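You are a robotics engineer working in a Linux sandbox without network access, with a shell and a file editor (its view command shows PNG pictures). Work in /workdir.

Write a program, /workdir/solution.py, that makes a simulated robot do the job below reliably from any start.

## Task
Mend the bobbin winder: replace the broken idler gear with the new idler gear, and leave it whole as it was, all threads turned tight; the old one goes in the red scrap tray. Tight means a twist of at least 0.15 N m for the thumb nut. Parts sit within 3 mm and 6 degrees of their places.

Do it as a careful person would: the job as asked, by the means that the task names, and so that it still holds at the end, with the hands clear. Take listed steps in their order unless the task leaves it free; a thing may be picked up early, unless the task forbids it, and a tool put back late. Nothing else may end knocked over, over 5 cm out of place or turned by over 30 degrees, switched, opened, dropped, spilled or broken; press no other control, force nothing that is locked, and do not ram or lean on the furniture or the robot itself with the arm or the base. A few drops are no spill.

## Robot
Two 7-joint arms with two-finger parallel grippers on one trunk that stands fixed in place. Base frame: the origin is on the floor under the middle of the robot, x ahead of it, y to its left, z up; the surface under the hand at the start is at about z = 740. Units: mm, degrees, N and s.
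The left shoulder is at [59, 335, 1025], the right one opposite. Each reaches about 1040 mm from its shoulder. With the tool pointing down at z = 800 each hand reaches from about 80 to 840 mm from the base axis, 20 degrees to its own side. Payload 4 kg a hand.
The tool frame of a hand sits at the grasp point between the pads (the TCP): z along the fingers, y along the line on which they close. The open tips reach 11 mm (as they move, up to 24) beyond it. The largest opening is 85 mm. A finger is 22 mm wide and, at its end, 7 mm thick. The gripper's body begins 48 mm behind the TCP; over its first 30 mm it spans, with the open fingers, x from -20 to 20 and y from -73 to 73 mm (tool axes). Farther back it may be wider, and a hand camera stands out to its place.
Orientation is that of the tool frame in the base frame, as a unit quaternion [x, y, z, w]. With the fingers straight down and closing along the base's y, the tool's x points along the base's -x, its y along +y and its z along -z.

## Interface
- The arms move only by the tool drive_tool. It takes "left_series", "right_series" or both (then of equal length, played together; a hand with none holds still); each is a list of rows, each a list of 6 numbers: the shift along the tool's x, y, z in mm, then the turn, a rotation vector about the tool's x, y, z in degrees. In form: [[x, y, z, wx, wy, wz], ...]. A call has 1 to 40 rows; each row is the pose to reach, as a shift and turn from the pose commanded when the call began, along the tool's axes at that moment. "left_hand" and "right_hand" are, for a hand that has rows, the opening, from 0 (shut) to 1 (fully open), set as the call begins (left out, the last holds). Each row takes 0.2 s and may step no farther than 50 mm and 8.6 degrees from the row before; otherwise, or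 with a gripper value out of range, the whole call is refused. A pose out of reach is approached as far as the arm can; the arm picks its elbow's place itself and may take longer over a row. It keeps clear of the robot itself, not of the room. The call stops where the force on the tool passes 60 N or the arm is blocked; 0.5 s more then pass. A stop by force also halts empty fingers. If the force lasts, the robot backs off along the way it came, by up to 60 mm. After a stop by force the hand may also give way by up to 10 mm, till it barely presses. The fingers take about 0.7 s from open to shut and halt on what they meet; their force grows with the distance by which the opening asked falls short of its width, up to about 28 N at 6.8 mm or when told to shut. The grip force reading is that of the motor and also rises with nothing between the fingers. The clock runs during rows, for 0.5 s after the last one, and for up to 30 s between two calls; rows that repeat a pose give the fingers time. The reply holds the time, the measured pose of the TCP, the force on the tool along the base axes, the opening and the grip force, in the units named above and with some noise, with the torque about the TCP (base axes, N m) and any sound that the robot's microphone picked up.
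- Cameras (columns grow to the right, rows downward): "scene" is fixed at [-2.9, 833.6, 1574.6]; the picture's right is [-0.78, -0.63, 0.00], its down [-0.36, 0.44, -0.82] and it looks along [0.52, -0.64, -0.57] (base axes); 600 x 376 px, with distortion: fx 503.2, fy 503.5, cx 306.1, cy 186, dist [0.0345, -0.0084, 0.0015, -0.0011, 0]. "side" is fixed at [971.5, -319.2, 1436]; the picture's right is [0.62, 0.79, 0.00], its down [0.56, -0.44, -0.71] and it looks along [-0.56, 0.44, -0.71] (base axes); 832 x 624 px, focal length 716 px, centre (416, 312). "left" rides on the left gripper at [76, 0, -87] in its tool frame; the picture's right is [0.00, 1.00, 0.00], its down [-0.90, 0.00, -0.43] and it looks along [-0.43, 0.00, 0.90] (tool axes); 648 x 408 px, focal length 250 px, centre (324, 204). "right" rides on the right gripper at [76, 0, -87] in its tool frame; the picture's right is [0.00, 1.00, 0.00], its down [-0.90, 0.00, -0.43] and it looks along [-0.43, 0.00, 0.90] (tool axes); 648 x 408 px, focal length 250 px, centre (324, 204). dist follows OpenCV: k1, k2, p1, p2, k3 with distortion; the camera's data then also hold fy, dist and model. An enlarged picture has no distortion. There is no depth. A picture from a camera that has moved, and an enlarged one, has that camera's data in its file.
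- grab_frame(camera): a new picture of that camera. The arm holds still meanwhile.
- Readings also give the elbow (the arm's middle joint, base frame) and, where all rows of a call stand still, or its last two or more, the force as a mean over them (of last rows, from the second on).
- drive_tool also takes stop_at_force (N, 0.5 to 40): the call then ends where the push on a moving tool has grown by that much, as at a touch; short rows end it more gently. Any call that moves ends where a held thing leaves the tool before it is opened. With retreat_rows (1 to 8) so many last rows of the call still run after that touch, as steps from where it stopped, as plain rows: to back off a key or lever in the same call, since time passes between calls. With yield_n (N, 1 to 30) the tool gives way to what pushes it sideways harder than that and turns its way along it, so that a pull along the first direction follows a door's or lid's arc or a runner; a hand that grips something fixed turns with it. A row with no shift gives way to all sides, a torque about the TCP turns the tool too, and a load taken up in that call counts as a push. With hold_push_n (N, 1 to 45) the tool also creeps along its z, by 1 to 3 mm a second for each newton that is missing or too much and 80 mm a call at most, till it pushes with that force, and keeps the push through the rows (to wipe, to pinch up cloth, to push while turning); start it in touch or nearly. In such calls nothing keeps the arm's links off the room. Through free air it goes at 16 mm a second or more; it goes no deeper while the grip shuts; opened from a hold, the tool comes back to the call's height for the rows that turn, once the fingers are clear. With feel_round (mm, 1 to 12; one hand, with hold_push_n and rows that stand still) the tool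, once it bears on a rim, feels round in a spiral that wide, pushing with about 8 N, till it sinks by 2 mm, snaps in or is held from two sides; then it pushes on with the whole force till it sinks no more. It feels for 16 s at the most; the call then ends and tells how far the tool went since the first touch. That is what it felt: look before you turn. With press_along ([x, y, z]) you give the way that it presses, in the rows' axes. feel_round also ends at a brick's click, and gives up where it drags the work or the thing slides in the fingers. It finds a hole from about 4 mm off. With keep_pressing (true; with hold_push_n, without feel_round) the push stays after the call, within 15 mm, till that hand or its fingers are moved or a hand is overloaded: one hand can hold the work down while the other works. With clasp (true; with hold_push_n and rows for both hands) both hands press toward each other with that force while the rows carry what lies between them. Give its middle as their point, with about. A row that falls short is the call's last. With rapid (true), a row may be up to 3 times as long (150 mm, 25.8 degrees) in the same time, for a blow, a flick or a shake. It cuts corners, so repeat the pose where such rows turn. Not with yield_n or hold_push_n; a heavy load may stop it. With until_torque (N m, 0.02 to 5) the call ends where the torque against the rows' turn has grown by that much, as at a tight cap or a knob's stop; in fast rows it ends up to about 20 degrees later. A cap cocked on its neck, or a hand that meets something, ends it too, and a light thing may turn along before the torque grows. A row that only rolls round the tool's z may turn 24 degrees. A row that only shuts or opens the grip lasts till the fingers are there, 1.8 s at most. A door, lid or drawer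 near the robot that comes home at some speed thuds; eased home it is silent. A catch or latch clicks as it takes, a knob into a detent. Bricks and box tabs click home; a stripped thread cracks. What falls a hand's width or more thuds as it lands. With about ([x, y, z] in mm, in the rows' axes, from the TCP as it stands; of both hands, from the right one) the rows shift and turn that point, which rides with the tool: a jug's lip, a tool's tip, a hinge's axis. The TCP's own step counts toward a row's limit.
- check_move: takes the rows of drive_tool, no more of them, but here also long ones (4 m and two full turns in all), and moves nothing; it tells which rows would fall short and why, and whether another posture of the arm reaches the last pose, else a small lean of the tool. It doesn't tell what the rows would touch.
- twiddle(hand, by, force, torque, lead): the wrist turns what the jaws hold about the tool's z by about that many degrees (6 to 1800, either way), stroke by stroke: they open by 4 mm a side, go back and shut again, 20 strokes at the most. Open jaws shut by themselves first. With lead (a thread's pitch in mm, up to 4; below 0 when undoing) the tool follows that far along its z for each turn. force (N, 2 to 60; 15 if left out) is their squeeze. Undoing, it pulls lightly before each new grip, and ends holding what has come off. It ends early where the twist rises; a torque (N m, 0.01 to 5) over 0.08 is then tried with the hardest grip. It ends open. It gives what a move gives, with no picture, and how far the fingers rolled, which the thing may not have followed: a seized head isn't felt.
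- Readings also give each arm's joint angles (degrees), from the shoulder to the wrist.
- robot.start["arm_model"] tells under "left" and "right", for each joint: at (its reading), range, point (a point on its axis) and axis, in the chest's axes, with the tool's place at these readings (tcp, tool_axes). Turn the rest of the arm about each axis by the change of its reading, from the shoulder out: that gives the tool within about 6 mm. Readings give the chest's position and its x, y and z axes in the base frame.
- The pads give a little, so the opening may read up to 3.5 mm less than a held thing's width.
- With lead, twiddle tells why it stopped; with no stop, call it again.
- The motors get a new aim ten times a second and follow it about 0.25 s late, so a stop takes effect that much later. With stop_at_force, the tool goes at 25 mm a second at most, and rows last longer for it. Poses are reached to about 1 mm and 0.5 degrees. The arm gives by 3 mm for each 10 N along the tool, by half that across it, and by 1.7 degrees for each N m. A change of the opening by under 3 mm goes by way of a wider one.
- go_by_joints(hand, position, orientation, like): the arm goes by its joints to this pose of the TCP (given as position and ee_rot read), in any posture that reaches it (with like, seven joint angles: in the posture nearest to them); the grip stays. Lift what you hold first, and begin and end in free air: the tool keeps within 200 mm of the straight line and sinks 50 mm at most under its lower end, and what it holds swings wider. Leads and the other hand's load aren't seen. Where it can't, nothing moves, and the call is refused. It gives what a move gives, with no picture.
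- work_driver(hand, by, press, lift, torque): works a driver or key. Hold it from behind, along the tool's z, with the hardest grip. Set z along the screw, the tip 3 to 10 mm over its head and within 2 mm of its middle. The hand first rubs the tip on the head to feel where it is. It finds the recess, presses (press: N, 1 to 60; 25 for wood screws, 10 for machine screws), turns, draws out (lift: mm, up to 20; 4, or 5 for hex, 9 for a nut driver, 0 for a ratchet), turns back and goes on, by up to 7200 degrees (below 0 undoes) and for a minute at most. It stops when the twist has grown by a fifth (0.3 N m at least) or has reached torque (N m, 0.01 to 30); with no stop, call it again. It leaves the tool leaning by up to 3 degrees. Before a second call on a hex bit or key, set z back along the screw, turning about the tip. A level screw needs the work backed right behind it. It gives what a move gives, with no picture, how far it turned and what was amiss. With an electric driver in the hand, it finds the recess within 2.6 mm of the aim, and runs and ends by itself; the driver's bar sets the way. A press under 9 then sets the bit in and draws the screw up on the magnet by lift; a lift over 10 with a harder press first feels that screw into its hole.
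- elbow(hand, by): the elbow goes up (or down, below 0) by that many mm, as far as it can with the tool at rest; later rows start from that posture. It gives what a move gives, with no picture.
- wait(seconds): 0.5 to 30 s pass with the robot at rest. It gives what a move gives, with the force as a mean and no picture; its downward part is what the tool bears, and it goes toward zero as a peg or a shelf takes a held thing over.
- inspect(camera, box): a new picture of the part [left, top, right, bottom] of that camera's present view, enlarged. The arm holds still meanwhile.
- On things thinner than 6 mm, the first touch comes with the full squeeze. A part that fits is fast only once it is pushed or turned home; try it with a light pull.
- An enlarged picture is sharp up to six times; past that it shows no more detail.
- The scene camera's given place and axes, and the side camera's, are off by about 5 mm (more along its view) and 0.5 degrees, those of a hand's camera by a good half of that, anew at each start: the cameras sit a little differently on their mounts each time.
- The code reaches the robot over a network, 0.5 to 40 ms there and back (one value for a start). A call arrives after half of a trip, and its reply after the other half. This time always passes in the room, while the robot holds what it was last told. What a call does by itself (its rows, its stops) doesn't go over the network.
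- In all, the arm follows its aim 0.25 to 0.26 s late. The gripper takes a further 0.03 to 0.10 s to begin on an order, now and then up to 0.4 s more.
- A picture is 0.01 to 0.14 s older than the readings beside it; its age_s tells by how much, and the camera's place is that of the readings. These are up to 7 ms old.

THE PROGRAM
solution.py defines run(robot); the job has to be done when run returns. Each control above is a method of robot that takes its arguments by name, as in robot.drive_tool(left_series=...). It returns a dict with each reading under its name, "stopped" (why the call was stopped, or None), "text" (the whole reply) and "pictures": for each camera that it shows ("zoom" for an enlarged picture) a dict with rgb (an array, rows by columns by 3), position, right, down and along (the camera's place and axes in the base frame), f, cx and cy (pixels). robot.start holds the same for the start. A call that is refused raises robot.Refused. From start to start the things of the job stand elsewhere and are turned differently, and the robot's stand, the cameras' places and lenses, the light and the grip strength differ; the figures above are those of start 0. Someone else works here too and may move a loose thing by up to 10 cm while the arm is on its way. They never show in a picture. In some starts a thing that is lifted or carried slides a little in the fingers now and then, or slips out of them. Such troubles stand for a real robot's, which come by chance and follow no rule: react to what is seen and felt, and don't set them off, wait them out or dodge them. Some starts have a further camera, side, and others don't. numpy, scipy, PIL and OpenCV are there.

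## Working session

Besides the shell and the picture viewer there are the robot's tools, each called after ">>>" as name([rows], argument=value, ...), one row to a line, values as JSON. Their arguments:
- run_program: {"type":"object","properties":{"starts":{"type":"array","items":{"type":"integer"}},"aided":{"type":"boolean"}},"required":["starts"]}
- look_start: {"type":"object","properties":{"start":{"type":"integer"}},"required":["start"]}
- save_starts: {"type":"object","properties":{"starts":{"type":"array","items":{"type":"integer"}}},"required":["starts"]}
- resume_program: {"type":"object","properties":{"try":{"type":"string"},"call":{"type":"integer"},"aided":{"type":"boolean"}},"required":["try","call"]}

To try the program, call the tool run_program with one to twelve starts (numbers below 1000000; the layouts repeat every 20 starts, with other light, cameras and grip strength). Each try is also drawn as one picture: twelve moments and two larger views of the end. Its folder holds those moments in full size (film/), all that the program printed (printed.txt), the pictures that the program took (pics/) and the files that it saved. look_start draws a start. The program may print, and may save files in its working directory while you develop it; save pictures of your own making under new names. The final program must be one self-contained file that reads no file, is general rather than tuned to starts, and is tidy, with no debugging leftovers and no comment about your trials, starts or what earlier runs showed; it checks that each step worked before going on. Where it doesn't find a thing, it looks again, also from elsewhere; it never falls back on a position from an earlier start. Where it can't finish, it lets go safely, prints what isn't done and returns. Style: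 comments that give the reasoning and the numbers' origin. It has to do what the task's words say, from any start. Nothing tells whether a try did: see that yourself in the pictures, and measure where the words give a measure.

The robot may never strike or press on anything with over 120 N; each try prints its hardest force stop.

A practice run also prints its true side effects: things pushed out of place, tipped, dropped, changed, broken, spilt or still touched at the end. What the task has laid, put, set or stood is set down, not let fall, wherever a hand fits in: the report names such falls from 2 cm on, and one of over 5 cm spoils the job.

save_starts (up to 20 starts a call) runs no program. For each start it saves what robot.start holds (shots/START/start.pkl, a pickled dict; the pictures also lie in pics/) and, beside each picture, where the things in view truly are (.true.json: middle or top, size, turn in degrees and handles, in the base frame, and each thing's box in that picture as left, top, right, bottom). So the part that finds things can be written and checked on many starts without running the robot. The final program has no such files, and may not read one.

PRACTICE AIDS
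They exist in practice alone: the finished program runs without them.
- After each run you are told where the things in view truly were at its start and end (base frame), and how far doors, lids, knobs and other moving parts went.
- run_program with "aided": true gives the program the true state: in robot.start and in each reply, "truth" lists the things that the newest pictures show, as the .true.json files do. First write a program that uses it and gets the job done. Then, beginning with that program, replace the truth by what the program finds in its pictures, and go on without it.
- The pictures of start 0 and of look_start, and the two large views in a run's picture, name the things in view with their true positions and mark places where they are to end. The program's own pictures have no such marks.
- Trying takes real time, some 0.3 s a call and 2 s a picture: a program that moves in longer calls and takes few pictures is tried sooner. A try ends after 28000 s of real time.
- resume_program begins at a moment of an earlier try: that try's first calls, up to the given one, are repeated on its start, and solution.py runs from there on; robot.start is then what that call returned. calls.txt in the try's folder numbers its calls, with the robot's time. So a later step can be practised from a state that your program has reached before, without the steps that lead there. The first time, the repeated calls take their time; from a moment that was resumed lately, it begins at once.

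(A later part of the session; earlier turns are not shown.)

```bash
cd /workdir; cat src/d_bench.py
```

```text
# ---------------------------------------------------------------- the things on the table

# The table seen from above, in cells of 2 mm.
CELL, CORNER = 2., np.array([0., -600.])
CELLS = (grid(np.arange(550), np.arange(750)) * CELL + CORNER).reshape(550, 750, 2)
# The fingers open by this much more than what they grip: 4.5 mm on each side.
GAP = 9
# At a greater slant the wrist would come within a hand's width of the table.
STEEPEST = 62
# Let go within this angle of its rest, a part's middle is still over its base, and it falls upright.
RIGHTS_ITSELF = 35


def cells_of(points):
    return np.clip(np.round((points[..., :2] - CORNER) / CELL), 0, np.array(CELLS.shape[:2]) - 1).astype(np.int32)


def rested(pose, shape, height):
    """The pose, moved up or down till the shape's lowest point is at that height."""
    return shift(z=height - apply(pose, shape.points)[:, 2].min()) @ pose


def strain(slant):
    """What a slant of the hand costs, in the degrees by which a part may lie off upright to spare it."""
    return slant ** 2 / 120 + 20 * np.maximum(slant - STEEPEST, 0)


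class Thing:
    """Something to keep track of. Its pose is kept relative to what carries it.

    Each kind has a shape, and an area: the mm2 of its colour that show from above.
    """

    period = 180      # the turn after which it looks the same
    sure = .5         # the share of its outline that has to be found
    rest = np.eye(4)  # how it lies on a flat surface

    def __init__(self, name, colour):
        self.name, self.colour = name, colour
        self.carrier = self.local = None
        self.astray = False

    @property
    def bulk(self):
        """What of it stands in the hand's way."""
        return self.shape

    @property
    def pose(self):
        """Where it is, or was last known to be if it is astray; None till it is first found."""
        if self.carrier is None:
            return self.local
        return None if self.carrier.pose is None else self.carrier.pose @ self.local

    def put(self, pose, carrier=None):
        self.carrier, self.astray = carrier, False
        self.local = pose if carrier is None else inv(carrier.pose) @ pose

    def twists(self, pose):
        """A pose, then the same turned by up to 6.4 degrees: half the pitch of a gear's teeth."""
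        return [moved_to(turn(z=angle) @ pose, pose[:3, 3])
                for angle in (0, 3.2, -3.2, 6.4, -6.4) if abs(angle) < self.period / 2]


class Bed(Thing):
    shape, area = BED, 12000


class Tray(Thing):
    shape, bulk, area = TRAY, HOLLOW, 9800


class Part(Thing):
    """A part of the winder, with its seat on the bed. Each kind has these besides:

    pin: the top of what it slides onto; yaw: the tool's on the bed when it holds the part there;
    tips: the height over its underside down to which the fingers reach;
    handles: middle and width of what it can be held by, the usual one first;
    mark: middle and radius of the patch of colour by which it is searched for after a fall;
    slack: how far off along the part's own axes that patch's middle may be seen;
    stable: the attitudes in which it comes to rest on a flat surface;
    lies: the attitudes in which it may be let go on the table, on its way to lying upright.
    """

    lies = [turn(y=angle) @ turn(z=spin) for angle, spin in grid(range(0, 91, 10), range(0, 360, 15))]

    def __init__(self, name, colour, seat):
        super().__init__(name, colour)
        self.seat, self.mark_colour, self.rough = seat, colour, self.shape
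        self.colours = [colour]
        self.round = self.period < 180
        self.width = self.handles[0][1]
        self.open = self.width + GAP
        # The room to leave under it when it is carried, in case it slides and tips in the fingers.
        self.sag = 13 + .15 * self.shape.radius
        # Whether it has left its seat yet, and whether the hand has it in other than the usual way.
        self.taken = self.awkward = False

    def attitudes(self):
        """Ways in which it may have come to lie; a round part's differ only by their axis."""
        ways = Rotation.random(150 if self.round else 1200, random_state=0)
        return [turn(*way) for way in ways.as_rotvec(degrees=True)]

    def twins(self, pose):
        """A pose and those that its outline is easily mistaken for."""
        return [pose]

    def off_rest(self, pose):
        return angle_between(pose[2, :3], self.rest[2, :3])

    def levelled(self, pose):
        """A pose, tipped to lie at rest."""
        return moved_to(turn(z=heading(pose)) @ self.rest, pose[:3, 3])

    def usual_grip(self, yaw, lean=0., higher=0.):
        """The tool's pose on the part. A lean dips one corner of the 22 mm wide fingertips."""
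        tips = self.tips + higher + 11 * abs(math.sin(math.radians(lean)))
        return downward((0, 0, tips), yaw, lean) @ shift(z=-fingertips(self.width))

    def usual_grips(self):
        """Those by which it can go on its pin, as (cost, pose): deep and upright is best."""
        options = grid(range(0, 360, 10) if self.round else (self.yaw,), span(24, 8), (0, 3, 6, 9))
        grips = [(2 * abs(lean) + 8 * higher, self.usual_grip(yaw, lean, higher)) for yaw, lean, higher in options]
        return [(cost, grip) for cost, grip in grips if grip[2, 3] - fingertips(self.width) < self.handles[0][0][2] + 2]

    def other_grips(self, lie, middle, width):
        """All grips across a handle of the part lying so, costed by how well it could be laid down from them."""
        grips = []
        for yaw, lean in grid(range(0, 360, 15), range(-170, 181, 10)):
            centred = downward(middle, yaw, lean)
            steep = slant(lie @ centred)
            if steep > STEEPEST:
                continue
            for aside, depth in grid((0, -5, 5), (7, 3)):
                grip = centred @ shift(aside, 0, depth - fingertips(width))
                x, y, z = apply(inv(grip), self.shape.skin).T
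                # Nothing wider than the handle may come between the pads, and nothing at all up by the links.
                reach = fingertips(width) + 1 - z
                if not ((abs(x) < 12) & (reach > 0) & (abs(y) > width / 2 + 1.5) | (abs(x) < 21) & (reach > 42)).any():
                    cost = abs(aside) - 2 * depth + strain(steep) + self.landings(grip, width + GAP).min()
                    grips.append((cost, grip))
        return grips

    def next_grip(self, lie):
        """The tool's pose and the width for the best grip, once the part has been let go so on a bare table."""
        floor = apply(lie, self.shape.points)[:, 2].min()
        if self.off_rest(lie) > RIGHTS_ITSELF:
            grips = [(cost, lie @ grip, width) for middle, width in self.handles
                     for cost, grip in self.other_grips(lie, middle, width)]
            for _, pose, width in sorted(grips, key=lambda option: option[0]):
                if apply(pose, hand_points(width + GAP))[:, 2].min() > floor:
                    return pose, width
        return rested(self.levelled(lie), self.shape, floor) @ self.usual_grip(self.yaw), self.width

    def landings(self, grip, opening):
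        """What each of its lies costs from a grip: for being off upright, for a fall and for the hand's slant."""
        ups = np.array(self.lies)[:, 2, :3]
        hand = apply(grip, np.vstack([hand_shape(round(opening)).points, HOUSING.points]))
        fall = np.maximum((self.shape.points @ ups.T).min(0) + .5 - (hand @ ups.T).min(0), 0)
        return angle_between(ups, self.rest[2, :3]) + 8 * fall + strain(angle_between(ups, -grip[:3, 2]))


class Crank(Part):
    """Its hub is gripped with the knob away from the camera. Laid down, it tips onto the end of its arm."""

    shape, area, period, sure, rest = CRANK, 600, 360, .45, turn(x=31.7)
    pin, yaw, tips = 65, 270, 5
    handles, mark = (((0, 0, 11), 22), ((0, -36, 40), 16)), ((0, -36, 36), 8)
    slack, stable = (3, 3, 3), [rest, turn(y=90), turn(y=-90), turn(x=152), turn(x=-152)]
    lies = [turn(x=angle) for angle in (31.7, 24, 16, 8, 0)] + [turn(y=90), turn(y=-90)]

    def __init__(self):
        super().__init__('crank', 'pale', shift(DRIVE, 0, 56))
        self.mark_colour, self.colours = 'brown', ['brown', 'pale', 'dark']


class Plate(Part):
    shape, area, period = PLATE, 4400, 360
    pin, yaw, tips = 72, 180, -8
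    handles, mark = [((x, 0, 4), 26) for x in (0, 45, -45)], ((0, 0, 4), 13)
    slack, stable = (78, 3, 6), [turn(), turn(x=90)]
    lies = [turn(y=angle) for angle in (0, 7, -7)]

    def __init__(self):
        super().__init__('bridge plate', 'pale', shift(-1, 0, 46))
        self.rough = ROUGH_PLATE

    def attitudes(self):
        """It is too long to stand up, and the same from below."""
        return [turn(z=yaw) @ turn(y=pitch) @ turn(x=roll)
                for yaw, pitch, roll in grid(range(0, 180, 6), span(24, 8), span(50, 25))]

    def twins(self, pose):
        return [pose, pose @ turn(z=180)]


class Nut(Part):
    shape, area, period = NUT, 550, 3
    pin, yaw, tips = 66, 270, 1.5
    handles, mark = (((0, 0, 9), 23),), ((0, 0, 9), 11)
    slack, stable = (6, 6, 6), [turn(x=angle) for angle in (0, 90, 180)]
    strokes = 0  # how many it has been screwed on by

    def twins(self, pose):
        return [pose, pose @ shift(z=18.9) @ turn(x=180)]


class Gear(Part):
    shape, area, period = GEAR, 1400, TOOTH
    pin, yaw, tips = 39.5, 180, 11
    handles, mark = (((0, 0, 16), 22), ((0, 0, 5), 44)), ((0, 0, 8), 16)
    slack, stable = (15, 15, 12), [turn(x=angle) for angle in (0, 90, 131, 180)]

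    def __init__(self, name, colour, sure):
        super().__init__(name, colour, shift(PIN, 0, BED_TOP))
        self.sure, self.rough = sure, ROUGH_GEAR

    def twins(self, pose):
        return [way @ turn(z=TOOTH * k / 4) for way in (pose, pose @ shift(z=10) @ turn(x=180)) for k in range(4)]


class Bench:
    """What is where, and how to find it in a picture."""

    def __init__(self, arm, camera):
        self.arm, self.camera = arm, camera
        # The rough height that the task gives, till it is felt.
        self.table = 740.
        self.leaflet = np.zeros(CELLS.shape[:2], np.float32)
        self.bed, self.tray, self.dish = Bed('winder', 'teal'), Tray('red tray', 'red'), Tray('blue dish', 'blue')
        self.crank, self.plate = Crank(), Plate()
        self.nuts = [Nut('thumb nut', 'dark', shift(x, 0, 54)) for x in STUDS]
        # The broken gear lacks some teeth, so less of its outline can be found.
        self.old, self.new = Gear('broken gear', 'orange', .35), Gear('new gear', 'pale', .45)
        self.things = [self.bed, self.tray, self.dish, self.crank, self.plate, *self.nuts, self.old, self.new]
        for part in (self.crank, self.plate, *self.nuts, self.old):
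            part.carrier, part.local = self.bed, part.seat

    def known(self, *but):
        return [thing for thing in self.things if thing not in but and thing.pose is not None and not thing.astray]

    def laden(self, thing):
        """A thing's shape with the parts that it carries, which hide some of its outline."""
        riders = [Solid(apply(part.local, solid.points)) for part in self.things if part.carrier is thing
                  for solid in part.shape.solids]
        return Shape(thing.shape.solids + riders, thing.shape.rims) if riders else thing.shape

    def others(self, thing):
        return [(other.shape, other.pose) for other in self.known(thing) if other.carrier is not thing]

    def heights(self, margin, *but):
        """How high things stand in each cell or within the margin of it; held things left out."""
        bodies = [apply(thing.pose, solid.points) for thing in self.known(*but) if thing.carrier is not self.arm
                  for solid in thing.bulk.solids]
        top = np.zeros_like(self.leaflet)
        for body in sorted(bodies, key=lambda points: points[:, 2].max()):
            cv2.fillConvexPoly(top, cv2.convexHull(cells_of(body)[:, ::-1].copy()), body[:, 2].max() - self.table)
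        kernel = np.ones((2 * round(margin / CELL) + 1,) * 2, np.uint8)
        return cv2.dilate(np.maximum(top, self.leaflet), kernel) + self.table

    def from_above(self, view, mask, height):
        """A mask of a picture, laid out in cells as if all it shows were at that height."""
        pixels, _ = view.project(np.dstack([CELLS, np.full(CELLS.shape[:2], self.table + height)]))
        return view.sample(mask.astype(np.float32), np.clip(pixels, -9, 9999)) > .5

    def explained(self, view, things):
        """The pixels of some things. A part may lie on the bed's slab or in a tray, so these stay open to view."""
        return view.covered([(thing.pose, solid) for thing in things
                             for solid in thing.shape.solids[0 if isinstance(thing, Part) else 1:]])

    def map_leaflet(self, view):
        """Note the room taken by the leaflet: a big white sheet that leans back at 57 degrees."""
        sheet = self.from_above(view, view.colour('pale') & ~self.explained(view, self.known()), 0)
        # It stands at the back; white things behind the camera are walls.
        sheet[CELLS[..., 0] < view.pose[0, 3] + 100] = False
        self.leaflet[:] = 0
        _, labels, stats, _ = cv2.connectedComponentsWithStats(sheet.astype(np.uint8))
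        for label in np.flatnonzero(stats[1:, cv2.CC_STAT_AREA] * CELL ** 2 > 12000) + 1:
            foot = np.where(labels == label, CELLS[..., 0], 1e4).min(0)
            # The fingers hide its corners, so it is taken as 50 mm wider on each side.
            foot = minimum_filter1d(foot, round(100 / CELL))
            self.leaflet = np.maximum(self.leaflet, np.clip((CELLS[..., 0] - foot) * 1.55, 0, 270), dtype=np.float32)

    def blobs(self, thing, view):
        """Where there are patches of a thing's colour and about its size, the likeliest first."""
        others = [other for other in self.known(thing) if other.carrier is not thing]
        mask = view.colour(thing.colour) & ~self.explained(view, others)
        patch = self.from_above(view, mask, 12) & (self.leaflet < 30)
        # The plate cuts the bed's colour in two, so patches near each other are joined.
        reach = np.ones((2 * round(thing.shape.radius / 8 / CELL) + 1,) * 2, np.uint8)
        count, labels = cv2.connectedComponents(cv2.dilate(patch.astype(np.uint8), reach))
        share = np.bincount(labels[patch], minlength=count) * CELL ** 2 / thing.area
        likely = sorted(np.flatnonzero((share > .2) & (share < 3)), key=lambda label: abs(math.log(share[label])))
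        return [CELLS[patch & (labels == label)].mean(0) for label in likely[:4]]

    def support(self, place, thing):
        """What a thing would lie on at a place (None for the table), and at what height."""
        for other, half, height in ((self.bed, (95, 48), BED_TOP), (self.tray, (50, 40), TRAY_FLOOR),
                                    (self.dish, (50, 40), TRAY_FLOOR)):
            if other in self.known(thing) and (abs(apply(inv(other.pose), (*place, 0))[:2]) < half).all():
                return other, self.table + height
        return None, self.table

    def look_at(self, shape, pose, slack):
        """An enlarged picture of a shape and that many mm round it."""
        points = apply(pose, shape.points)
        return self.camera.look((points[::3, None] + grid((-slack, slack), (-slack, slack), (0,))).reshape(-1, 3))

    def spot(self, thing, view):
        """Look closer at each patch of a thing's colour till its outline fits. True if it does."""
        gap = np.clip(thing.shape.radius / 30, .6, 2.5)
        shifts = grid(span(12.5 * gap, gap), span(12.5 * gap, gap), (0,))
        for place in self.blobs(thing, view):
            carrier, height = self.support(place, thing)
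            centred = thing.rest @ shift(*-thing.shape.middle)
            guesses = [rested(shift(*place) @ turn(z=yaw) @ centred, thing.shape, height)
                       for yaw in np.arange(0, thing.period, 3.3)]
            size = thing.shape.radius + 12.5 * gap
            close = self.camera.look(grid((-size, size), (-size, size), (0,)) + (*place, height + 10))
            pose, share = locate(close, self.laden(thing), guesses, shifts, FAR_OFF, self.others(thing))
            if share > thing.sure:
                pose = rested(pose, thing.shape, height)
                if thing is self.bed:
                    pose = self.right_way_round(close, pose)
                thing.put(pose, carrier)
                return True
        return False

    def right_way_round(self, view, pose):
        """The bed's outline fits both ways; the big drive gear covers the teal at one end only."""
        if self.bed.pose is not None:
            return pose @ turn(z=180 * (abs(heading(inv(self.bed.pose) @ pose)) > 90))
        teal = view.colour('teal').astype(np.float32)
        face = np.vstack([ring(radius, 32, DRIVE) for radius in (20, 24)])
        face = face[face[:, 0] < DRIVE - 5]

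        def bare(way):
            return view.sample(teal, view.project(apply(way, face))[0][None]).mean()
        DEV.note('   brass', bare(pose), bare(pose @ turn(z=180)))  #DEV
        return min((pose, pose @ turn(z=180)), key=bare)

    def likeness(self, part, colour, view):
        """1 for each pixel of a colour, but less where something else of that colour is known to be."""
        # The bed's steel and brass pass for pale and orange. The part may well lie on such a thing.
        similar = [other for other in self.known(part)
                   if other.colour == colour or other is self.bed and colour in ('pale', 'orange')]
        return (view.colour(colour) * (1 - .6 * self.explained(view, similar))).astype(np.float32)

    def marks(self, part, views, near):
        """Places round a point on which the views agree as a patch like the part's mark, the likeliest first."""
        step, radius = 3., part.mark[1]
        sides = span(240, step) + near[0], span(240, step) + near[1], np.arange(-18, 100, step) + self.table
        cells, seen = grid(*sides).reshape(len(sides[0]), -1, 3), []
        for view in views:
            pixels = np.clip(view.project(cells)[0], -9, 9999)
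            seen.append(view.sample(self.likeness(part, part.mark_colour, view), pixels))
        # One view may miss it, behind the fingers or the winder.
        seen = np.sort(seen, 0)
        agreed = (.7 * seen[-2] + .3 * seen[0]).reshape([len(side) for side in sides])
        patch = gaussian_filter(agreed, .6 * radius / step) - gaussian_filter(agreed, 1.5 * radius / step)
        cells = cells.reshape(*patch.shape, 3)
        peaks = (patch == maximum_filter(patch, int(2 * radius / step) + 1)) & (patch > .03)
        # What falls seldom rolls farther than 150 mm.
        places = cells[peaks][np.argsort(-patch[peaks] / (1 + (norm(cells[peaks] - near, axis=1) / 150) ** 2))]
        return [place for place in places
                if 0 < place[2] - self.table < 85 and self.leaflet[tuple(cells_of(place))] < 20]

    def tumbled(self, part, views, place):
        """Fit a part that may lie any way up to views of its mark at a place. True if it fits."""
        others, floor = self.others(part), self.support(place[:2], part)[1]
        patches = [sum(self.likeness(part, colour, view) for colour in part.colours) for view in views]
        patches = [cv2.GaussianBlur(patch - .4, (0, 0), 2) / part.area for patch in patches]
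        at_mark, middle = inv(shift(*part.mark[0])), shift(*part.shape.middle)
        landmarks, random = np.array([(0, 0, 0), (0, 0, 22), part.handles[-1][0]]), np.random.default_rng(0)

        def search(poses, free):
            """From coarse to fine: keep the best few distinct poses, and try small turns of each next."""
            for shape, gap, slack, keep, spread in (
                    (part.rough, 3, part.slack, 8 + 16 * free, 7), (part.rough, 1.6, np.divide(part.slack, 5), 6, 3),
                    (part.shape, .8, (1.6,) * 3, 6, 1.5), (part.shape, .5, (0,) * 3, 6, 0)):
                shifts, best = grid(*(span(max(reach, gap), gap) for reach in slack)), []
                blur = 1.8 if part.round and gap > 1 else .6 * gap
                votes = [vote(views, shape, pose, shifts @ pose[:3, :3].T * (1, 1, free), [], blur, patches)
                         for pose in poses]
                for _, pose in sorted(votes, key=lambda found: -found[0]):
                    if len(best) < keep and all(abs(apply(pose, landmarks) - apply(other, landmarks)).max() > 2 * gap
                                                for other in best):
                        best.append(pose)
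                poses = best + [moved_to(turn(*random.normal(0, spread, 3) * (free, free, 1)) @ pose,
                                         apply(pose, part.shape.middle)) @ inv(middle)
                                for pose in best for _ in range(5 + 4 * free)]
                if gap == 1.6:
                    poses = [twin for pose in poses for twin in part.twins(pose)]
                if not free:
                    poses = [rested(pose, part.shape, floor) for pose in poses]
            return [refine(views, part.shape, pose, TUMBLED if free else LYING, others) for pose in best]

        # Most often it lies flat, so such a fit is given a start of 0.05.
        lying = [rested(shift(*place) @ turn(z=yaw) @ way @ at_mark, part.shape, floor)
                 for way in part.stable for yaw in range(0, 360, 8)]
        fits = [(pose, share + .05) for pose, share in search(lying, False)]
        fits += search([shift(*place) @ way @ at_mark for way in part.attitudes()], True)
        fits = sorted((fit for fit in fits if self.possible(part, fit[0])), key=lambda fit: -fit[1])
        DEV.tumbled(self, part, views, place, fits)  #DEV
        if not fits or fits[0][1] < part.sure - .08:
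            return False
        pose = fits[0][0]
        carrier, height = self.support(pose[:2, 3], part)
        if part.off_rest(pose) < 5:
            pose = part.levelled(pose)
            if apart(pose, rested(pose, part.shape, height)) < 2.5:
                pose = rested(pose, part.shape, height)
        part.put(pose, carrier)
        return True

    def possible(self, part, pose):
        """Whether a pose keeps a part out of the table, the bed's slab and the other parts."""
        points = apply(pose, part.shape.skin)
        # A loose part may have been knocked away by the fall, so only twins count: it is not to be taken for one.
        bodies = [(self.bed.pose, BED.solids[0])] + [(other.pose, other.shape.solids[0]) for other in self.known(part)
                                                     if other.shape is part.shape]
        depths = [-solid.outside(apply(inv(place), points)).max(1).min() for place, solid in bodies]
        return points[:, 2].min() > self.table - 3 and max(depths) < 3.5

    def check(self, thing):
        """Measure a thing anew if it is near where it was. True if it is."""
        # A long thing that has slid along its length still half fits where it was, so it is sought farther off.
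        reach = np.clip(thing.shape.radius / 4, 6, 24)
        shifts = grid(span(reach, reach / 11), span(reach, reach / 11), (0,))
        pose, share = locate(self.look_at(thing.shape, thing.pose, 10), self.laden(thing), thing.twists(thing.pose),
                             shifts, RESTING, self.others(thing))
        if share > thing.sure:
            thing.put(pose, thing.carrier)
        return share > thing.sure

    def height_on_pin(self, part):
        """How far over its seat a part stands on its pin, as seen; None if it isn't there."""
        seat = self.bed.pose @ part.seat
        view = self.look_at(part.shape, seat, 8)
        # The holes leave a part some 0.4 mm of play on its pin.
        pose, share = locate(view, part.shape, part.twists(seat), grid((0,), (0,), np.arange(-1, 14, .7)),
                             (.3, .3, 5, 0, 0, 5), self.others(part))
        if share < part.sure:
            return None
        part.put(pose, self.bed)
        return pose[2, 3] - seat[2, 3]

    def measure_grip(self, part):
        """Measure how a part sits in the fingers that have just shut on it.

        One picture hardly tells a shift along the line of sight, but the part's height is known.
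        """
        view, axes = self.look_at(part.shape, part.pose, 6), self.arm.pose[:3, :3]
        pose, share = locate(view, part.shape, part.twists(part.pose), grid(span(3, .5), span(1, .5), (0,)) @ axes.T,
                             (2, 1, .1, .1, .2, 5), [], axes)
        DEV.note('   gripped at', part.name, 'share', share, 'change', as_row(inv(self.arm.pose) @ pose @ inv(part.local)), 'local', DEV.pose(inv(self.arm.pose) @ pose)); DEV.truth(part.name.split()[-1])  #DEV
        if share > part.sure:
            part.put(pose, self.arm)

    def has_slid(self, part):
        """Whether a part has slid in the fingers; if so its new place there is measured.

        Between flat pads it can only shift along the tool's x and z and turn about its y.
        """
        view, tool = self.look_at(part.shape, part.pose, 12), self.arm.pose
        axes, pads = tool[:3, :3], tool @ shift(z=fingertips(self.arm.opening) - 6)
        _, before = refine([view], part.shape, part.pose, (.3, .3, .3, .3, .5, 1), [], axes, reaches=(.6, .4))
        guesses = [pads @ turn(y=angle) @ inv(pads) @ part.pose for angle in sorted(span(24, 4), key=abs)]
        shifts = grid(span(6, .75), (0,), np.arange(-2, 16, .75)) @ axes.T
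        pose, share = locate(view, part.shape, guesses, shifts, (1, .3, 3, .3, 3, 1), [], axes)
        (old, scale), (new, _) = (view.project(apply(way, part.shape.points)) for way in (part.pose, pose))
        DEV.note('   in hand', part.name, 'moved', (norm(new - old, axis=1) * scale).max(), 'before', before, 'share', share, 'change', as_row(inv(pads) @ pose @ inv(part.pose) @ pads)); DEV.truth(part.name.split()[-1])  #DEV
        # A fit scatters along the line of sight, so only what moves in the picture counts.
        slid = share > max(part.sure, before + .1) and (norm(new - old, axis=1) * scale).max() > 1.8
        if slid:
            part.put(pose, self.arm)
        return slid
```

```bash
cd /workdir; cat src/b_vision.py; cat src/z_dev.py
```

```text
# ---------------------------------------------------------------- seeing

# The hand camera's nominal place on the tool, from the robot's description.
MOUNT = shift(76.2, 0, -87.5) @ turn(y=-25.5) @ turn(z=90)
# The table's wood, the grey card for the white balance.
WOOD = np.array([215., 184., 147.])
# Weights of red, green and blue by which a solid outdoes what is round it, and the least that
# it scores by them. With the tint 'any', a step of either sign in any colour counts as an edge.
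TINTS = {'teal': (np.array([-1., 1., 0.]), 6), 'dark': (np.full(3, -1 / 3), -125)}
# How far (mm and degrees, one sigma) a fit may shift and turn a thing that lies still.
RESTING = (10, 10, 0, 0, 0, 10)
# From far off its height is left a little free, since the camera's is known to 3 mm only.
FAR_OFF = (10, 10, 1, 0, 0, 10)
LYING, TUMBLED = (3, 3, .3, 1, 1, 8), (3, 3, 3, 8, 8, 8)
FIXED = (0,) * 6


class View:
    """One picture of the hand camera, and what the hand hid in it."""

    def __init__(self, picture, camera, opening):
        self.camera = camera
        self.image = cv2.GaussianBlur((picture['rgb'] * camera.gains).astype(np.float32), (0, 0), .7)
        self.size = np.array(self.image.shape[1::-1])
        axes = np.array([picture['right'], picture['down'], picture['along']]).T
        self.given = shift(*picture['position'])
        self.given[:3, :3] = Rotation.from_matrix(axes).as_matrix()
        self.tool = self.given @ inv(MOUNT)
        self.hand = hand_shape(round(opening))
        self.opening, self.raw = opening, picture  #DEV
        # cx and cy count from the picture's corner, array indices from the first pixel's middle.
        self.f, self.centre = picture['f'], np.array([picture['cx'], picture['cy']]) - .5
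        self.fields = {}

    @property
    def pose(self):
        return self.given @ self.camera.error

    def project(self, points):
        """Pixels of points, and the mm that a pixel covers at each."""
        seen = apply(inv(self.pose), points)
        scale = np.maximum(seen[..., 2], 1.) / self.f
        return self.centre + seen[..., :2] / scale[..., None], scale

    def sample(self, image, pixels):
        pixels = pixels.astype(np.float32)
        return cv2.remap(image, pixels[..., 0], pixels[..., 1], cv2.INTER_LINEAR)

    def shows(self, points, others):
        """Which points are in the picture and not behind the hand or one of the others."""
        pixels, _ = self.project(points)
        shown = ((pixels > 4) & (pixels < self.size - 5)).all(1)
        for shape, pose in [(self.hand, self.tool), *others]:
            shown[shown] = ~self.hidden(shape, pose, points[shown], .5)
        return shown

    def hidden(self, shape, pose, points, grown):
        back = inv(pose)
        eye, points = apply(back, self.pose[:3, 3]), apply(back, points)
        rays = (points - eye) / norm(points - eye, axis=1, keepdims=True)
        near = norm(np.cross(rays, shape.middle - eye), axis=1) < shape.radius + 1
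        hidden = np.zeros(len(points), bool)
        if near.any():
            hidden[near] = np.any([solid.hides(eye, points[near], grown) for solid in shape.solids], 0)
        return hidden

    def outline(self, shape, pose, others):
        """Points on the shape's visible edges, their outward normals in the picture, their tints."""
        loops, eye = [], apply(inv(pose), self.pose[:3, 3])
        for solid in shape.solids:
            if solid.tint:
                corners = apply(pose, solid.showing(eye))
                hull = cv2.convexHull(self.project(corners)[0].astype(np.float32), returnPoints=False)
                loops.append((corners[hull[:, 0]], solid.tint))
        loops += [(apply(pose, rim), 'any') for rim, facing in shape.rims if facing * (eye[2] - rim[0, 2]) > 0]
        points, normals, tints = [np.zeros((0, 3))], [np.zeros((0, 2))], []
        for corners, tint in loops:
            corners = np.vstack([corners, corners[:1]])
            sides = np.diff(self.project(corners)[0], axis=0)
            run = np.r_[0, np.cumsum(norm(sides, axis=1))]
            # A sample every 4 pixels, 300 on a loop at the most.
            at = np.linspace(0, run[-1], int(np.clip(run[-1] / 4, 8, 300)) + 2)[1:-1]
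            along = sides[np.searchsorted(run, at) - 1]
            points.append(np.transpose([np.interp(at, run, axis) for axis in corners.T]))
            normals.append(along[:, ::-1] * [1, -1] / norm(along, axis=1, keepdims=True))
            tints += [tint] * len(at)
        points, normals, tints = np.vstack(points), np.vstack(normals), np.array(tints)
        keep = self.shows(points, others)
        keep[keep] = ~self.hidden(shape, pose, points[keep], -.4)
        return points[keep], normals[keep], tints[keep]

    def edges(self, points, normals, tints, reach):
        """How far out along each normal the likeliest edge lies (mm; nan if there is none)."""
        pixels, scale = self.project(points)
        reach = max(reach / np.median(scale), 1.5)
        steps = span(reach + 3, .5)
        lines = pixels[:, None] + steps[:, None] * normals[:, None]
        across = normals[:, None, ::-1] * [1, -1]
        colours = sum(self.sample(self.image, lines + k * across) for k in (-1.5, 0, 1.5)) / 3
        change, inside, steps = colours[:, 2:-6] - colours[:, 6:-2], colours[:, :-10], steps[5:-5]
        strength = norm(change, axis=2) / math.sqrt(3)
        tinted = np.ones((len(points), len(steps)), bool)
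        for name, (weights, least) in TINTS.items():
            strength[tints == name] = change[tints == name] @ weights
            tinted[tints == name] = inside[tints == name] @ weights > least
        before, here, after = strength[:, :-2], strength[:, 1:-1], strength[:, 2:]
        # Under 4 levels a step is grain. A near weak edge may beat a far strong one.
        merit = np.sqrt(np.abs(here)) * np.exp(-.5 * (steps / reach) ** 2)
        merit *= (here >= before) & (here > after) & (here > 4) & tinted
        best = np.arange(len(merit)), merit.argmax(1)
        bend = np.minimum(before[best] - 2 * here[best] + after[best], -1e-6)
        offset = steps[best[1]] + .25 * (before[best] - after[best]) / bend
        return np.where(merit[best] > 0, offset * scale, np.nan)

    def directions(self, blur):
        """Cosine and sine of twice the edges' direction, fading to 0 where there is no edge."""
        if blur not in self.fields:
            smooth = cv2.GaussianBlur(self.image, (0, 0), blur)
            down, right = np.gradient(smooth * blur, axis=(0, 1))
            xx, yy, xy = (right * right).sum(2), (down * down).sum(2), (right * down).sum(2)
            self.fields[blur] = np.dstack([xx - yy, 2 * xy]) / (xx + yy + 60)[..., None]
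        return self.fields[blur]

    def covered(self, bodies, border=2):
        """The pixels of some (pose, solid), and a border round them."""
        mask = np.zeros(self.image.shape[:2], np.uint8)
        for pose, solid in bodies:
            pixels = np.clip(self.project(apply(pose, solid.points))[0], -9999, 9999)
            hull = cv2.convexHull(pixels.round().astype(np.int32))
            cv2.fillConvexPoly(mask, hull, 1)
            cv2.polylines(mask, [hull], True, 1, 2 * border + 1)
        return mask > 0

    def colour(self, name):
        """The pixels of a colour class, by hue (degrees), saturation and brightness; the hand's left out."""
        hue, strong, bright = cv2.split(cv2.cvtColor(self.image, cv2.COLOR_RGB2HSV))
        bright = bright / np.percentile(bright, 70)
        mask = {'teal': (hue > 150) & (hue < 200) & (strong > .25) & (bright > .2),
                'blue': (hue > 200) & (hue < 250) & (strong > .22) & (bright > .2),
                'red': (abs(wrap(hue)) < 14) & (strong > .48) & (bright > .2),
                'brown': (hue > 13) & (hue < 27) & (strong > .25) & (bright > .15) & (bright < .75),
                'orange': (hue > 24) & (hue < 56) & (strong > .55) & (bright > .2),
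                'pale': (strong < .16) & (bright > .6),
                'dark': (strong < .25) & (bright < .55)}[name]
        # Where two colours blur into each other there is a thin line of a third.
        mask = cv2.morphologyEx(mask.astype(np.uint8), cv2.MORPH_OPEN, np.ones((3, 3), np.uint8)) > 0
        return mask & ~self.covered([(self.tool, solid) for solid in self.hand.solids])


def vote(views, shape, pose, shifts, others, blur, patches=()):
    """The shift of a pose that lays most of its outline along edges, and how well it does.

    The blur (mm) bridges the gap between one shift and the next. Patches are pictures, one for each
    view, of what a mm2 of the shape gains or loses by covering a place.
    """
    merit = np.zeros(len(shifts))
    for view in views:
        points, normals, _ = view.outline(shape, pose, others)
        if len(points) >= 12:
            every = len(points) // 150 + 1
            points, (across, down) = points[::every], normals[::every].T
            pixels, scale = view.project(points + shifts[:, None])
            field = view.sample(view.directions(max(1, round(blur / scale[0].mean()))), pixels)
            merit += (field[..., 0] * (across ** 2 - down ** 2) + field[..., 1] * 2 * across * down).mean(1)
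    for view, patch in zip(views, patches):
        middle = apply(pose, shape.middle)
        (here, scale), (there, scales) = view.project(middle), view.project(middle + shifts)
        every = max(1, round(3 / scale))
        inside = np.argwhere(view.covered([(pose, solid) for solid in shape.solids], 0)[::every, ::every])[:, ::-1]
        if len(inside):
            pixels = there[:, None] + (inside * every - here) * (scale / scales)[:, None, None]
            merit += view.sample(patch, pixels).sum(1) * (every * scale) ** 2
    return merit.max(), shift(*shifts[merit.argmax()]) @ pose


def refine(views, shape, start, freedom, others, axes=np.eye(3), mount=FIXED, reaches=(1.5, 1.5, 1., .6, .4)):
    """Fit a pose to the edges by least squares, with the camera's mount if that is free.

    Returns the pose and the share of its outline that lies on an edge in the worst view.
    """
    camera, error = views[0].camera, views[0].camera.error
    pose, change = start, np.zeros(12)
    prior = np.diag(np.maximum(np.r_[freedom, mount], 1e-4) ** -2.)
    for reach in reaches:
        slopes, gaps, pixel, shares = [], [], [], []
        for view in views:
            points, normals, tints = view.outline(shape, pose, others)
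            if len(points) < 12:
                return start, 0.
            gap, scale = view.edges(points, normals, tints, reach), view.project(points)[1]
            shares.append(np.mean(np.abs(gap) < np.maximum(.35, .8 * scale)))
            seen = apply(inv(view.pose), points)
            pull = np.c_[normals, -(normals * seen[:, :2]).sum(1) / seen[:, 2]]
            world = pull @ view.pose[:3, :3].T
            slope = np.c_[world @ axes, np.radians(np.cross(points - pose[:3, 3], world) @ axes),
                          -pull, -np.radians(np.cross(seen, pull))]
            found = np.isfinite(gap)
            slopes.append(slope[found])
            gaps.append(gap[found])
            pixel.append(scale[found])
        slopes, gaps, pixel = np.vstack(slopes), np.concatenate(gaps), np.concatenate(pixel)
        step = np.zeros(12)
        for _ in range(4):
            # Neighbouring samples err alike, so each counts as good to 0.5 mm only.
            stray = (gaps - slopes @ step) / np.maximum(reach / 3, .4 * pixel)
            weighted = slopes.T / ((1 + stray ** 2) * np.maximum(.5, pixel) ** 2)
            step = np.linalg.solve(weighted @ slopes + prior, weighted @ gaps - prior @ change)
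        change += step
        pose = moved_to(turn(*axes @ change[3:6]) @ start, start[:3, 3] + axes @ change[:3])
        if any(mount):
            camera.error = error @ as_pose(change[6:])
    return pose, min(shares)


def locate(view, shape, guesses, shifts, freedom, others, axes=np.eye(3)):
    """The best fit of a shape near the guessed poses (the likeliest first), and its share of edges."""
    blur = .6 * norm(shifts[1] - shifts[0])
    votes = sorted((vote([view], shape, guess, shifts, others, blur) for guess in guesses), key=lambda v: -v[0])
    starts = [guesses[0]] + [pose for _, pose in votes[:3]]
    fits = [refine([view], shape, pose, freedom, others, axes) for pose in starts]
    best = max(fits, key=lambda fit: fit[1])
    DEV.fit(view, shape, guesses, shifts, freedom, others, axes, best)  #DEV
    return best


class Camera:
    """The left hand's camera, with the error of its mount and its white balance."""

    def __init__(self, robot, arm):
        self.robot, self.arm = robot, arm
        self.error, self.gains = np.eye(4), np.ones(3)
        # Kept for its lens data, to work out the box of an enlarged picture.
        self.wide = View(robot.start['pictures']['left'], self, FULL_OPENING)

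    def balance(self):
        """Take out the colour cast. From high up the wood fills the picture's upper half; the hand is in the lower."""
        rgb = self.robot.grab_frame(camera='left')['pictures']['left']['rgb']
        rows, columns = rgb.shape[:2]
        wood = np.median(rgb[rows // 5:rows // 2, columns // 6:-columns // 6].reshape(-1, 3), axis=0)
        self.gains = WOOD / np.maximum(wood, 1)

    def look(self, points=None):
        """A new picture: the whole view, or enlarged round some points."""
        if points is None:
            picture = self.robot.grab_frame(camera='left')['pictures']['left']
        else:
            self.wide.given = self.arm.pose @ MOUNT
            pixels, size = self.wide.project(points)[0], self.wide.size
            low, high = np.clip(pixels.min(0), 0, size), np.clip(pixels.max(0), 0, size)
            # Enlarging more than six times shows nothing new.
            half = size / 2 * np.clip(((high - low) / size).max(), 1 / 6, 1)
            middle = np.clip((low + high) / 2, half, size - half)
            box = [int(round(side)) for side in (*(middle - half), *(middle + half))]
            picture = self.robot.inspect(camera='left', box=box)['pictures']['zoom']
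        view = View(picture, self, self.arm.opening)
        DEV.shot(view)  #DEV
        self.arm.believe(view.tool)
        return view


import json as _json, pickle as _pickle, time as _time
def tilt(pose): return math.degrees(math.acos(np.clip(pose[2, 2], -1, 1)))
class _Dev:
    def __init__(s): s.f = None; s.n = 0; s.k = 0; s.nfit = 0; s.t = 0; s.last = {}; s.fits = []
    def open(s): s.f = open('notes.txt', 'w'); s.g = open('log.txt', 'w')
    def note(s, *a):
        if s.f:
            print(s.n, s.t, *[np.round(x, 2).tolist() if isinstance(x, (np.ndarray, float, np.floating)) else x for x in a], file=s.f); s.f.flush()
    def err(s, arm):
        if not arm.reply['stopped'] and apart(arm.aim, arm.pose) > 2.8: s.note('      aim error', (arm.pose - arm.aim)[:3, 3])
    def shot(s, view): view.k = s.k
    def name(s, shape): return next((k for k, v in globals().items() if v is shape), 'BED+' if shape.solids[0] is BED.solids[0] else 'TRAY+')
    def pose(s, T): return '(%.1f %.1f %.1f | %.1f t%.1f)' % (*T[:3, 3], heading(T), tilt(T))
    def draw(s, view, shape, pose, others):
        im = np.clip(view.image[:, :, ::-1], 0, 255).astype(np.uint8).copy()
        P, n, t = view.outline(shape, pose, others)
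        if len(P):
            g = view.edges(P, n, t, .4); uv, sc = view.project(P)
            for p, ok in zip(uv, np.abs(g) < np.maximum(.35, .8 * sc)):
                cv2.circle(im, tuple(np.round(p * 16).astype(int).tolist()), 16, (0, 255, 0) if ok else (0, 0, 255), -1, cv2.LINE_AA, 4)
        return im
    def fit(s, view, shape, guesses, shifts, freedom, others, axes, best):
        s.lastfit = (view, shape, best[0], others)
        if not s.f: return
        s.nfit += 1; d = best[0][:3, 3] - guesses[0][:3, 3]
        s.note('   fit', s.nfit, s.name(shape), 'pic', view.k, s.pose(best[0]), 'score %.2f' % best[1], 'd', axes.T @ d)
        im = s.draw(view, shape, best[0], others); cv2.putText(im, '%d %s %.2f' % (s.nfit, s.name(shape), best[1]), (4, 400), 0, .6, (255, 0, 255), 2)
        cv2.imwrite('fit%03d.jpg' % s.nfit, im, [cv2.IMWRITE_JPEG_QUALITY, 80])
        s.fits.append(dict(k=view.k, opening=view.opening if hasattr(view, 'opening') else None, error=view.camera.error, gains=view.camera.gains, shape=s.name(shape), riders=[x.points for x in shape.solids if x not in BED.solids + TRAY.solids] if '+' in s.name(shape) else None, guesses=guesses, shifts=shifts.astype(np.float16), freedom=freedom, others=[(s.name(a), b) for a, b in others], axes=axes, best=best))
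    def state(s, B, part, views, **more):
        T = [t for t in s.last.get('truth', []) if 'centre' in t]
        return dict(index=B.things.index(part), name=part.name, truth=T, poses=[t.pose for t in B.things], astray=[t.astray for t in B.things], carriers=[B.things.index(t.carrier) if t.carrier in B.things else None for t in B.things], table=B.table, error=B.camera.error, gains=B.camera.gains, leaflet=cv2.imencode('.png', np.clip(B.leaflet, 0, 255).astype(np.uint8))[1], views=[dict(v.raw, rgb=cv2.imencode('.png', np.ascontiguousarray(v.raw['rgb']))[1], opening=v.opening) for v in views], **more)
    def marks(s, B, part, views, near, places):
        if not s.f: return
        s.nh = getattr(s, 'nh', 0) + 1
        s.note('   marks', s.nh, part.name, len(views), [np.round(p).tolist() for p in places[:4]]); s.truth(part.name.split()[-1])
        _pickle.dump(s.state(B, part, views, near=near), open('marks%02d.pkl' % s.nh, 'wb'))
    def tumbled(s, B, part, views, place, fits):
        if not s.f: return
        s.nt = getattr(s, 'nt', 0) + 1
        s.note('   tumbled', s.nt, part.name, [(round(float(q), 2), round(tilt(p))) for p, q in fits[:5]], apply(fits[0][0], part.shape.middle) if fits else None); s.truth(part.name.split()[-1])
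        _pickle.dump(s.state(B, part, views, place=place), open('tumbled%02d.pkl' % s.nt, 'wb'))
        if fits: cv2.imwrite('tumbled%02d.jpg' % s.nt, np.hstack([s.draw(v, part.shape, fits[0][0], B.others(part))[:, 100:-100] for v in views]))
    def close(s): _pickle.dump(s.fits, open('fits.pkl', 'wb'))
    def truth(s, *names):
        s.note('      truth', [(t['name'], t['centre'], t['yaw'], t['tilt'], t['foot_top_z']) for t in s.last.get('truth', []) if 'centre' in t and any(n in t['name'] for n in names)])
    def wrap(s, robot):
        s.open()
        class R:
            start = robot.start; Refused = robot.Refused
            def __getattr__(_, name):
                fn = getattr(robot, name)
                def call(**kw):
                    r = fn(**kw); s.n += 1; s.t = r.get('time', s.t); s.last = r
                    if name in ('inspect', 'grab_frame'): s.k += 1
                    d = {k: v for k, v in r.items() if k not in ('pictures', 'arm_model')}
                    s.g.write(_json.dumps({'n': s.n, 'call': name, 'kw': {k: (v if 'series' not in k else [len(v), v[-1]]) for k, v in kw.items()}, 'r': d}, default=lambda o: np.asarray(o).tolist()) + '\n'); s.g.flush()
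                    if name not in ('inspect', 'grab_frame'):
                        ex = [l[:160] for l in r['text'].split('\n') if l and not l.startswith(('left_', 'right_', 'chest', 'time', 'left joints', 'right joints'))]
                        if ex: s.note('      >', name, ex, 'F', r.get('left_contact_force'), 'o', r.get('left_opening'))
                    return r
                return call
        return R()
DEV = _Dev()
```

```bash
cd /workdir; ls runs | tail -30 | tr '\n' ' '; echo; for d in $(ls -d runs/* | tail -75); do if [ -f $d/notes.txt ]; then echo "$d $(grep -m1 'table' $d/notes.txt | awk '{print $4}') $(grep calibrated $d/notes.txt | tail -1 | sed 's/.*share/share/') | $(grep 'in hand bridge' $d/notes.txt | head -2 | sed 's/.*moved/m/' | tr '\n' ' ')"; fi; done | cut -c1-260
```

```text
023_start166 023_start167 023_start168 023_start169 023_start170 024_start166 025_start166 026_start156 026_start166 026_start171 026_start172 027_start156 028_start114 028_start157 028_start158 029_start114 030_start158 031_start200 031_start201 031_start202 031_start203 031_start204 031_start205 031_start206 031_start207 031_start208 031_start209 031_start210 031_start211 032_start210 
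runs/015_start128 740.4 share 0.68 mount [-0.44, 1.1, 2.75, 0.16, -0.26, -0.14] | 140 283.5    in hand bridge plate before 0.92 share 0.96 change [0.02, 0.01, 0.65, 0.01, 0.27, 0.0] 183 346.9    in hand bridge plate before 0.92 share 0.92 change [-0.04, 0.03, 
runs/015_start129 740.03 share 0.93 mount [1.23, 0.1, 1.27, -0.13, 0.06, 0.03] | 134 293.0    in hand bridge plate before 0.93 share 0.98 change [0.02, 0.0, 0.38, -0.0, 0.19, 0.03] 177 355.3    in hand bridge plate before 0.93 share 0.94 change [-0.05, -0.03, 
runs/015_start130 740.54 share 0.67 mount [-1.48, -0.56, 5.73, 0.26, 0.14, 0.06] | 142 309.6    in hand bridge plate before 0.98 share 0.98 change [0.03, 0.04, 0.16, 0.01, -0.01, -0.08] 204 395.0    in hand bridge plate before 0.82 share 0.97 change [0.14, 0.0
runs/015_start131 740.71 share 0.85 mount [0.05, 0.13, -0.15, 0.28, -0.19, -0.12] | 134 289.2    in hand bridge plate before 0.98 share 0.99 change [-0.04, 0.07, 0.25, 0.01, 0.21, 0.06] 175 347.6    in hand bridge plate before 0.95 share 0.96 change [-0.02, 0.
runs/016_start132 740.21 share 0.85 mount [-0.29, -0.13, -1.89, 0.17, -0.17, -0.08] | 
runs/016_start133 740.4 share 0.88 mount [0.4, 1.14, 1.13, 0.31, -0.07, -0.06] | 
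runs/016_start134 739.76 share 0.73 mount [-0.95, -0.69, 7.94, 0.45, 0.07, 0.04] | 
runs/016_start135 740.5 share 0.73 mount [0.15, 1.12, 9.42, 0.18, 0.01, 0.03] | 
runs/016_start136 740.89 share 0.82 mount [3.19, 1.51, 4.16, 0.29, 0.18, 0.07] | 
runs/016_start137 740.58 share 0.8 mount [-1.76, 1.98, 2.43, 0.05, 0.36, 0.2] | 
runs/016_start138 739.78 share 0.77 mount [0.75, -3.15, -0.32, 0.11, -0.18, -0.08] | 
runs/016_start139 740.17 share 0.9 mount [0.15, 0.33, 4.03, 0.25, -0.22, -0.12] | 
runs/016_start140 740.77 share 0.76 mount [-1.56, 2.03, 2.18, 0.05, 0.21, 0.11] | 
runs/016_start141 740.24 share 0.88 mount [-0.7, 4.22, 3.83, 0.01, -0.1, -0.07] | 
runs/016_start142 740.07 share 0.77 mount [1.08, -1.36, 4.18, -0.09, -0.05, -0.02] | 
runs/016_start143 740.68 share 0.72 mount [-1.05, -0.89, 2.08, 0.24, 0.12, 0.08] | 
runs/017_start144 740.71 share 0.79 mount [-1.2, -1.04, 6.14, 0.23, -0.17, -0.08] | m 0.57 before 0.96 share 0.97 change [-0.01, 0.11, 0.19, 0.02, 0.23, 0.15] m 9.21 before 0.25 share 0.97 change [-2.4, -0.0, 8.88, -0.0, 0.24, 0.21] 
runs/017_start145 740.15 share 0.73 mount [1.88, -0.83, 6.53, 0.23, 0.2, 0.14] | m 2.38 before 0.81 share 0.93 change [0.18, -0.04, 1.53, 0.02, 0.39, 0.08] m 0.22 before 0.96 share 0.96 change [0.0, 0.03, 0.06, 0.02, 0.04, -0.09] 
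runs/017_start146 739.95 share 0.71 mount [0.95, -0.24, 1.03, -0.1, -0.26, -0.16] | 
runs/017_start147 740.35 share 0.87 mount [1.46, -3.67, 2.9, 0.36, -0.41, -0.2] | m 0.38 before 0.97 share 0.97 change [-0.04, 0.01, 0.46, 0.02, -0.07, -0.07] m 9.7 before 0.63 share 0.72 change [7.88, -0.02, 1.08, 0.0, 0.71, 0.1] 
runs/018_start148 739.71 share 0.73 mount [1.45, 1.8, 4.07, 0.26, -0.13, -0.04] | 
runs/018_start149 739.77 share 0.76 mount [1.93, 3.19, 2.32, -0.02, 0.03, 0.0] | 
runs/018_start150 740.6 share 0.74 mount [-0.3, -0.7, -0.36, 0.27, -0.02, -0.04] | 
runs/018_start151 740.26 share 0.89 mount [-0.39, -3.35, 5.94, 0.07, -0.02, -0.02] | 
runs/018_start152 739.92 share 0.77 mount [-1.71, 0.76, 4.8, -0.12, 0.06, 0.0] | 
runs/018_start153 740.63 share 0.89 mount [-0.15, 0.57, 5.21, 0.41, 0.01, -0.01] | 
runs/018_start154 739.83 share 0.73 mount [1.2, 2.64, 0.51, 0.38, -0.3, -0.14] | 
runs/018_start156   | 
runs/018_start157 740.05 share 0.89 mount [-1.92, -1.93, -2.69, -0.12, 0.08, 0.08] | 
runs/018_start158 740.08 share 0.81 mount [-2.86, 1.51, -1.84, 0.29, -0.06, -0.08] | 
runs/019_start107 740.7 share 0.8 mount [0.9, 2.05, -3.57, 0.58, -0.27, -0.13] | m 1.27 before 0.96 share 1.0 change [0.04, 0.08, 0.61, 0.01, 0.41, -0.05] m 0.5 before 0.94 share 0.95 change [0.02, -0.01, -0.06, 0.0, 0.36, -0.02] 
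runs/019_start109 740.16 share 0.87 mount [0.52, 1.47, 3.7, -0.02, 0.16, 0.08] | m 0.62 before 0.94 share 0.94 change [-0.06, 0.01, 0.48, -0.02, 0.09, -0.03] m 0.3 before 0.88 share 0.88 change [-0.07, 0.05, 0.14, -0.0, 0.13, 0.05] 
runs/019_start123 740.09 share 0.74 mount [-0.46, -1.95, 3.25, 0.02, 0.06, 0.04] | m 1.02 before 0.93 share 0.97 change [0.05, 0.04, 0.77, -0.03, 0.09, -0.09] m 0.25 before 0.95 share 0.95 change [0.02, 0.02, 0.12, 0.0, 0.06, 0.06] 
runs/019_start136 740.58 share 0.77 mount [3.25, 1.25, 4.48, 0.24, 0.19, 0.06] | m 0.23 before 0.98 share 0.98 change [-0.06, -0.0, 0.27, -0.01, -0.02, 0.03] m 0.19 before 0.96 share 0.96 change [-0.13, 0.01, 0.14, -0.01, -0.1, -0.05] 
runs/020_start160 740.64 share 0.92 mount [-1.62, -0.14, 3.31, 0.13, -0.2, -0.14] | 
runs/020_start161 740.42 share 0.92 mount [0.4, 1.65, -4.71, 0.28, -0.26, -0.13] | 
runs/020_start162 740.02 share 0.81 mount [0.49, -2.59, -1.19, 0.25, -0.12, -0.05] | 
runs/020_start163 740.25 share 0.77 mount [-0.27, 1.77, -2.26, 0.14, 0.11, 0.07] | 
runs/020_start164 740.76 share 0.72 mount [-1.65, 1.8, -0.03, 0.15, 0.07, 0.06] | 
runs/021_start160   | 
runs/022_start161 740.44 share 0.91 mount [0.28, 1.68, -4.53, 0.29, -0.2, -0.1] | 
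runs/022_start162 740.23 share 0.8 mount [0.21, -2.37, -1.4, 0.26, -0.07, -0.04] | 
runs/022_start163 740.25 share 0.72 mount [-0.12, 1.86, -2.21, 0.15, 0.09, 0.05] | 
runs/022_start164 740.16 share 0.74 mount [-1.78, 1.26, 0.6, 0.11, 0.08, 0.06] | 
runs/023_start165 740.18 share 0.79 mount [0.24, -0.59, -4.78, 0.06, 0.12, 0.07] | m 0.81 before 0.92 share 0.95 change [0.07, -0.0, 0.49, -0.0, 0.18, -0.03] m 8.59 before 0.18 share 0.92 change [0.08, -0.06, 8.04, -0.0, 0.43, -0.02] 
runs/023_start166 740.32 share 0.78 mount [0.32, -1.82, 1.14, -0.04, 0.11, 0.04] | 
runs/023_start167 740.58 share 0.77 mount [0.29, 1.93, 10.3, 0.35, -0.33, -0.21] | m 0.16 before 0.98 share 0.98 change [-0.04, 0.02, -0.16, 0.05, 0.15, 0.03] m 0.28 before 0.98 share 0.98 change [-0.02, 0.01, 0.43, 0.01, -0.22, -0.06] 
runs/023_start168 739.8 share 0.69 mount [1.82, 2.34, 2.3, 0.41, 0.09, 0.02] | m 0.96 before 0.92 share 0.97 change [-0.05, -0.02, 0.57, 0.02, 0.24, 0.15] m 1.2 before 0.9 share 0.94 change [0.02, -0.01, 0.47, 0.01, 0.46, 0.04] 
runs/023_start169 739.96 share 0.87 mount [-0.81, 3.13, 4.8, -0.39, 0.03, 0.02] | m 0.28 before 0.96 share 0.96 change [-0.19, 0.1, -0.18, -0.0, 0.14, -0.05] m 0.23 before 0.92 share 0.93 change [0.03, 0.08, 0.19, -0.01, -0.0, -0.01] 
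runs/023_start170 740.26 share 0.69 mount [-0.84, 1.48, 6.18, -0.0, 0.09, 0.03] | m 0.83 before 0.96 share 0.99 change [0.06, 0.06, 0.7, -0.02, 0.03, 0.02] m 4.0 before 0.74 share 0.98 change [-0.62, 0.03, 0.39, -0.01, 2.66, 0.1] 
runs/025_start166   | 
runs/026_start156 740.23 share 0.86 mount [-1.16, 2.11, -0.02, 0.14, -0.14, -0.12] | m 0.27 before 0.98 share 0.98 change [-0.09, 0.07, -0.25, 0.0, 0.2, 0.02] m 1.21 before 0.89 share 0.93 change [0.08, -0.08, 0.72, -0.01, 0.28, -0.02] 
runs/026_start166 740.32 share 0.75 mount [0.32, -1.84, 1.24, -0.03, 0.11, 0.05] | m 0.56 before 0.98 share 0.99 change [-0.04, 0.0, 0.7, -0.03, -0.11, -0.05] m 1.06 before 0.88 share 0.96 change [0.08, 0.02, 0.93, -0.02, 0.01, 0.02] 
runs/026_start171 740.73 share 0.78 mount [2.51, -1.23, 1.47, 0.02, 0.04, 0.01] | m 0.24 before 0.99 share 0.98 change [-0.02, 0.05, 0.14, -0.02, 0.06, 0.01] m 0.31 before 0.97 share 0.98 change [-0.2, 0.02, 0.43, 0.01, -0.14, -0.17] 
runs/026_start172 740.54 share 0.9 mount [-2.65, 2.4, 2.19, 0.21, -0.11, -0.04] | m 0.41 before 0.9 share 0.92 change [0.01, -0.01, 0.27, -0.01, 0.08, 0.01] m 0.67 before 0.9 share 0.91 change [0.06, 0.04, 0.48, -0.01, 0.07, -0.07] 
runs/028_start114 740.31 share 0.87 mount [2.9, -2.59, 4.98, 0.01, -0.07, -0.02] | m 0.39 before 0.97 share 0.97 change [-0.05, 0.08, 0.09, 0.0, 0.11, -0.14] m 0.59 before 0.97 share 0.97 change [0.07, -0.04, 0.58, 0.0, -0.07, 0.08] 
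runs/028_start157 739.97 share 0.87 mount [-1.45, -1.79, -2.43, -0.09, -0.02, 0.0] | m 0.19 before 0.99 share 0.99 change [-0.05, 0.0, 0.12, -0.01, 0.06, -0.02] m 0.99 before 0.94 share 0.97 change [0.05, 0.02, 0.31, -0.0, 0.43, 0.0] 
runs/028_start158 739.18 share 0.82 mount [-2.82, 1.11, -0.85, 0.28, -0.07, -0.07] | m 1.45 before 0.91 share 0.98 change [0.06, 0.02, 0.91, -0.0, 0.32, 0.05] m 0.27 before 0.87 share 0.86 change [0.03, 0.01, 0.1, -0.01, -0.06, 0.15] 
runs/032_start210 740.21 share 0.83 mount [-0.82, 0.16, 6.63, 0.14, 0.08, 0.04] | m 3.62 before 0.36 share 0.99 change [0.03, 0.08, 3.87, 0.0, -0.29, -0.1] m 0.07 before 0.99 share 0.99 change [0.04, -0.02, 0.02, 0.0, -0.01, -0.02] 
```

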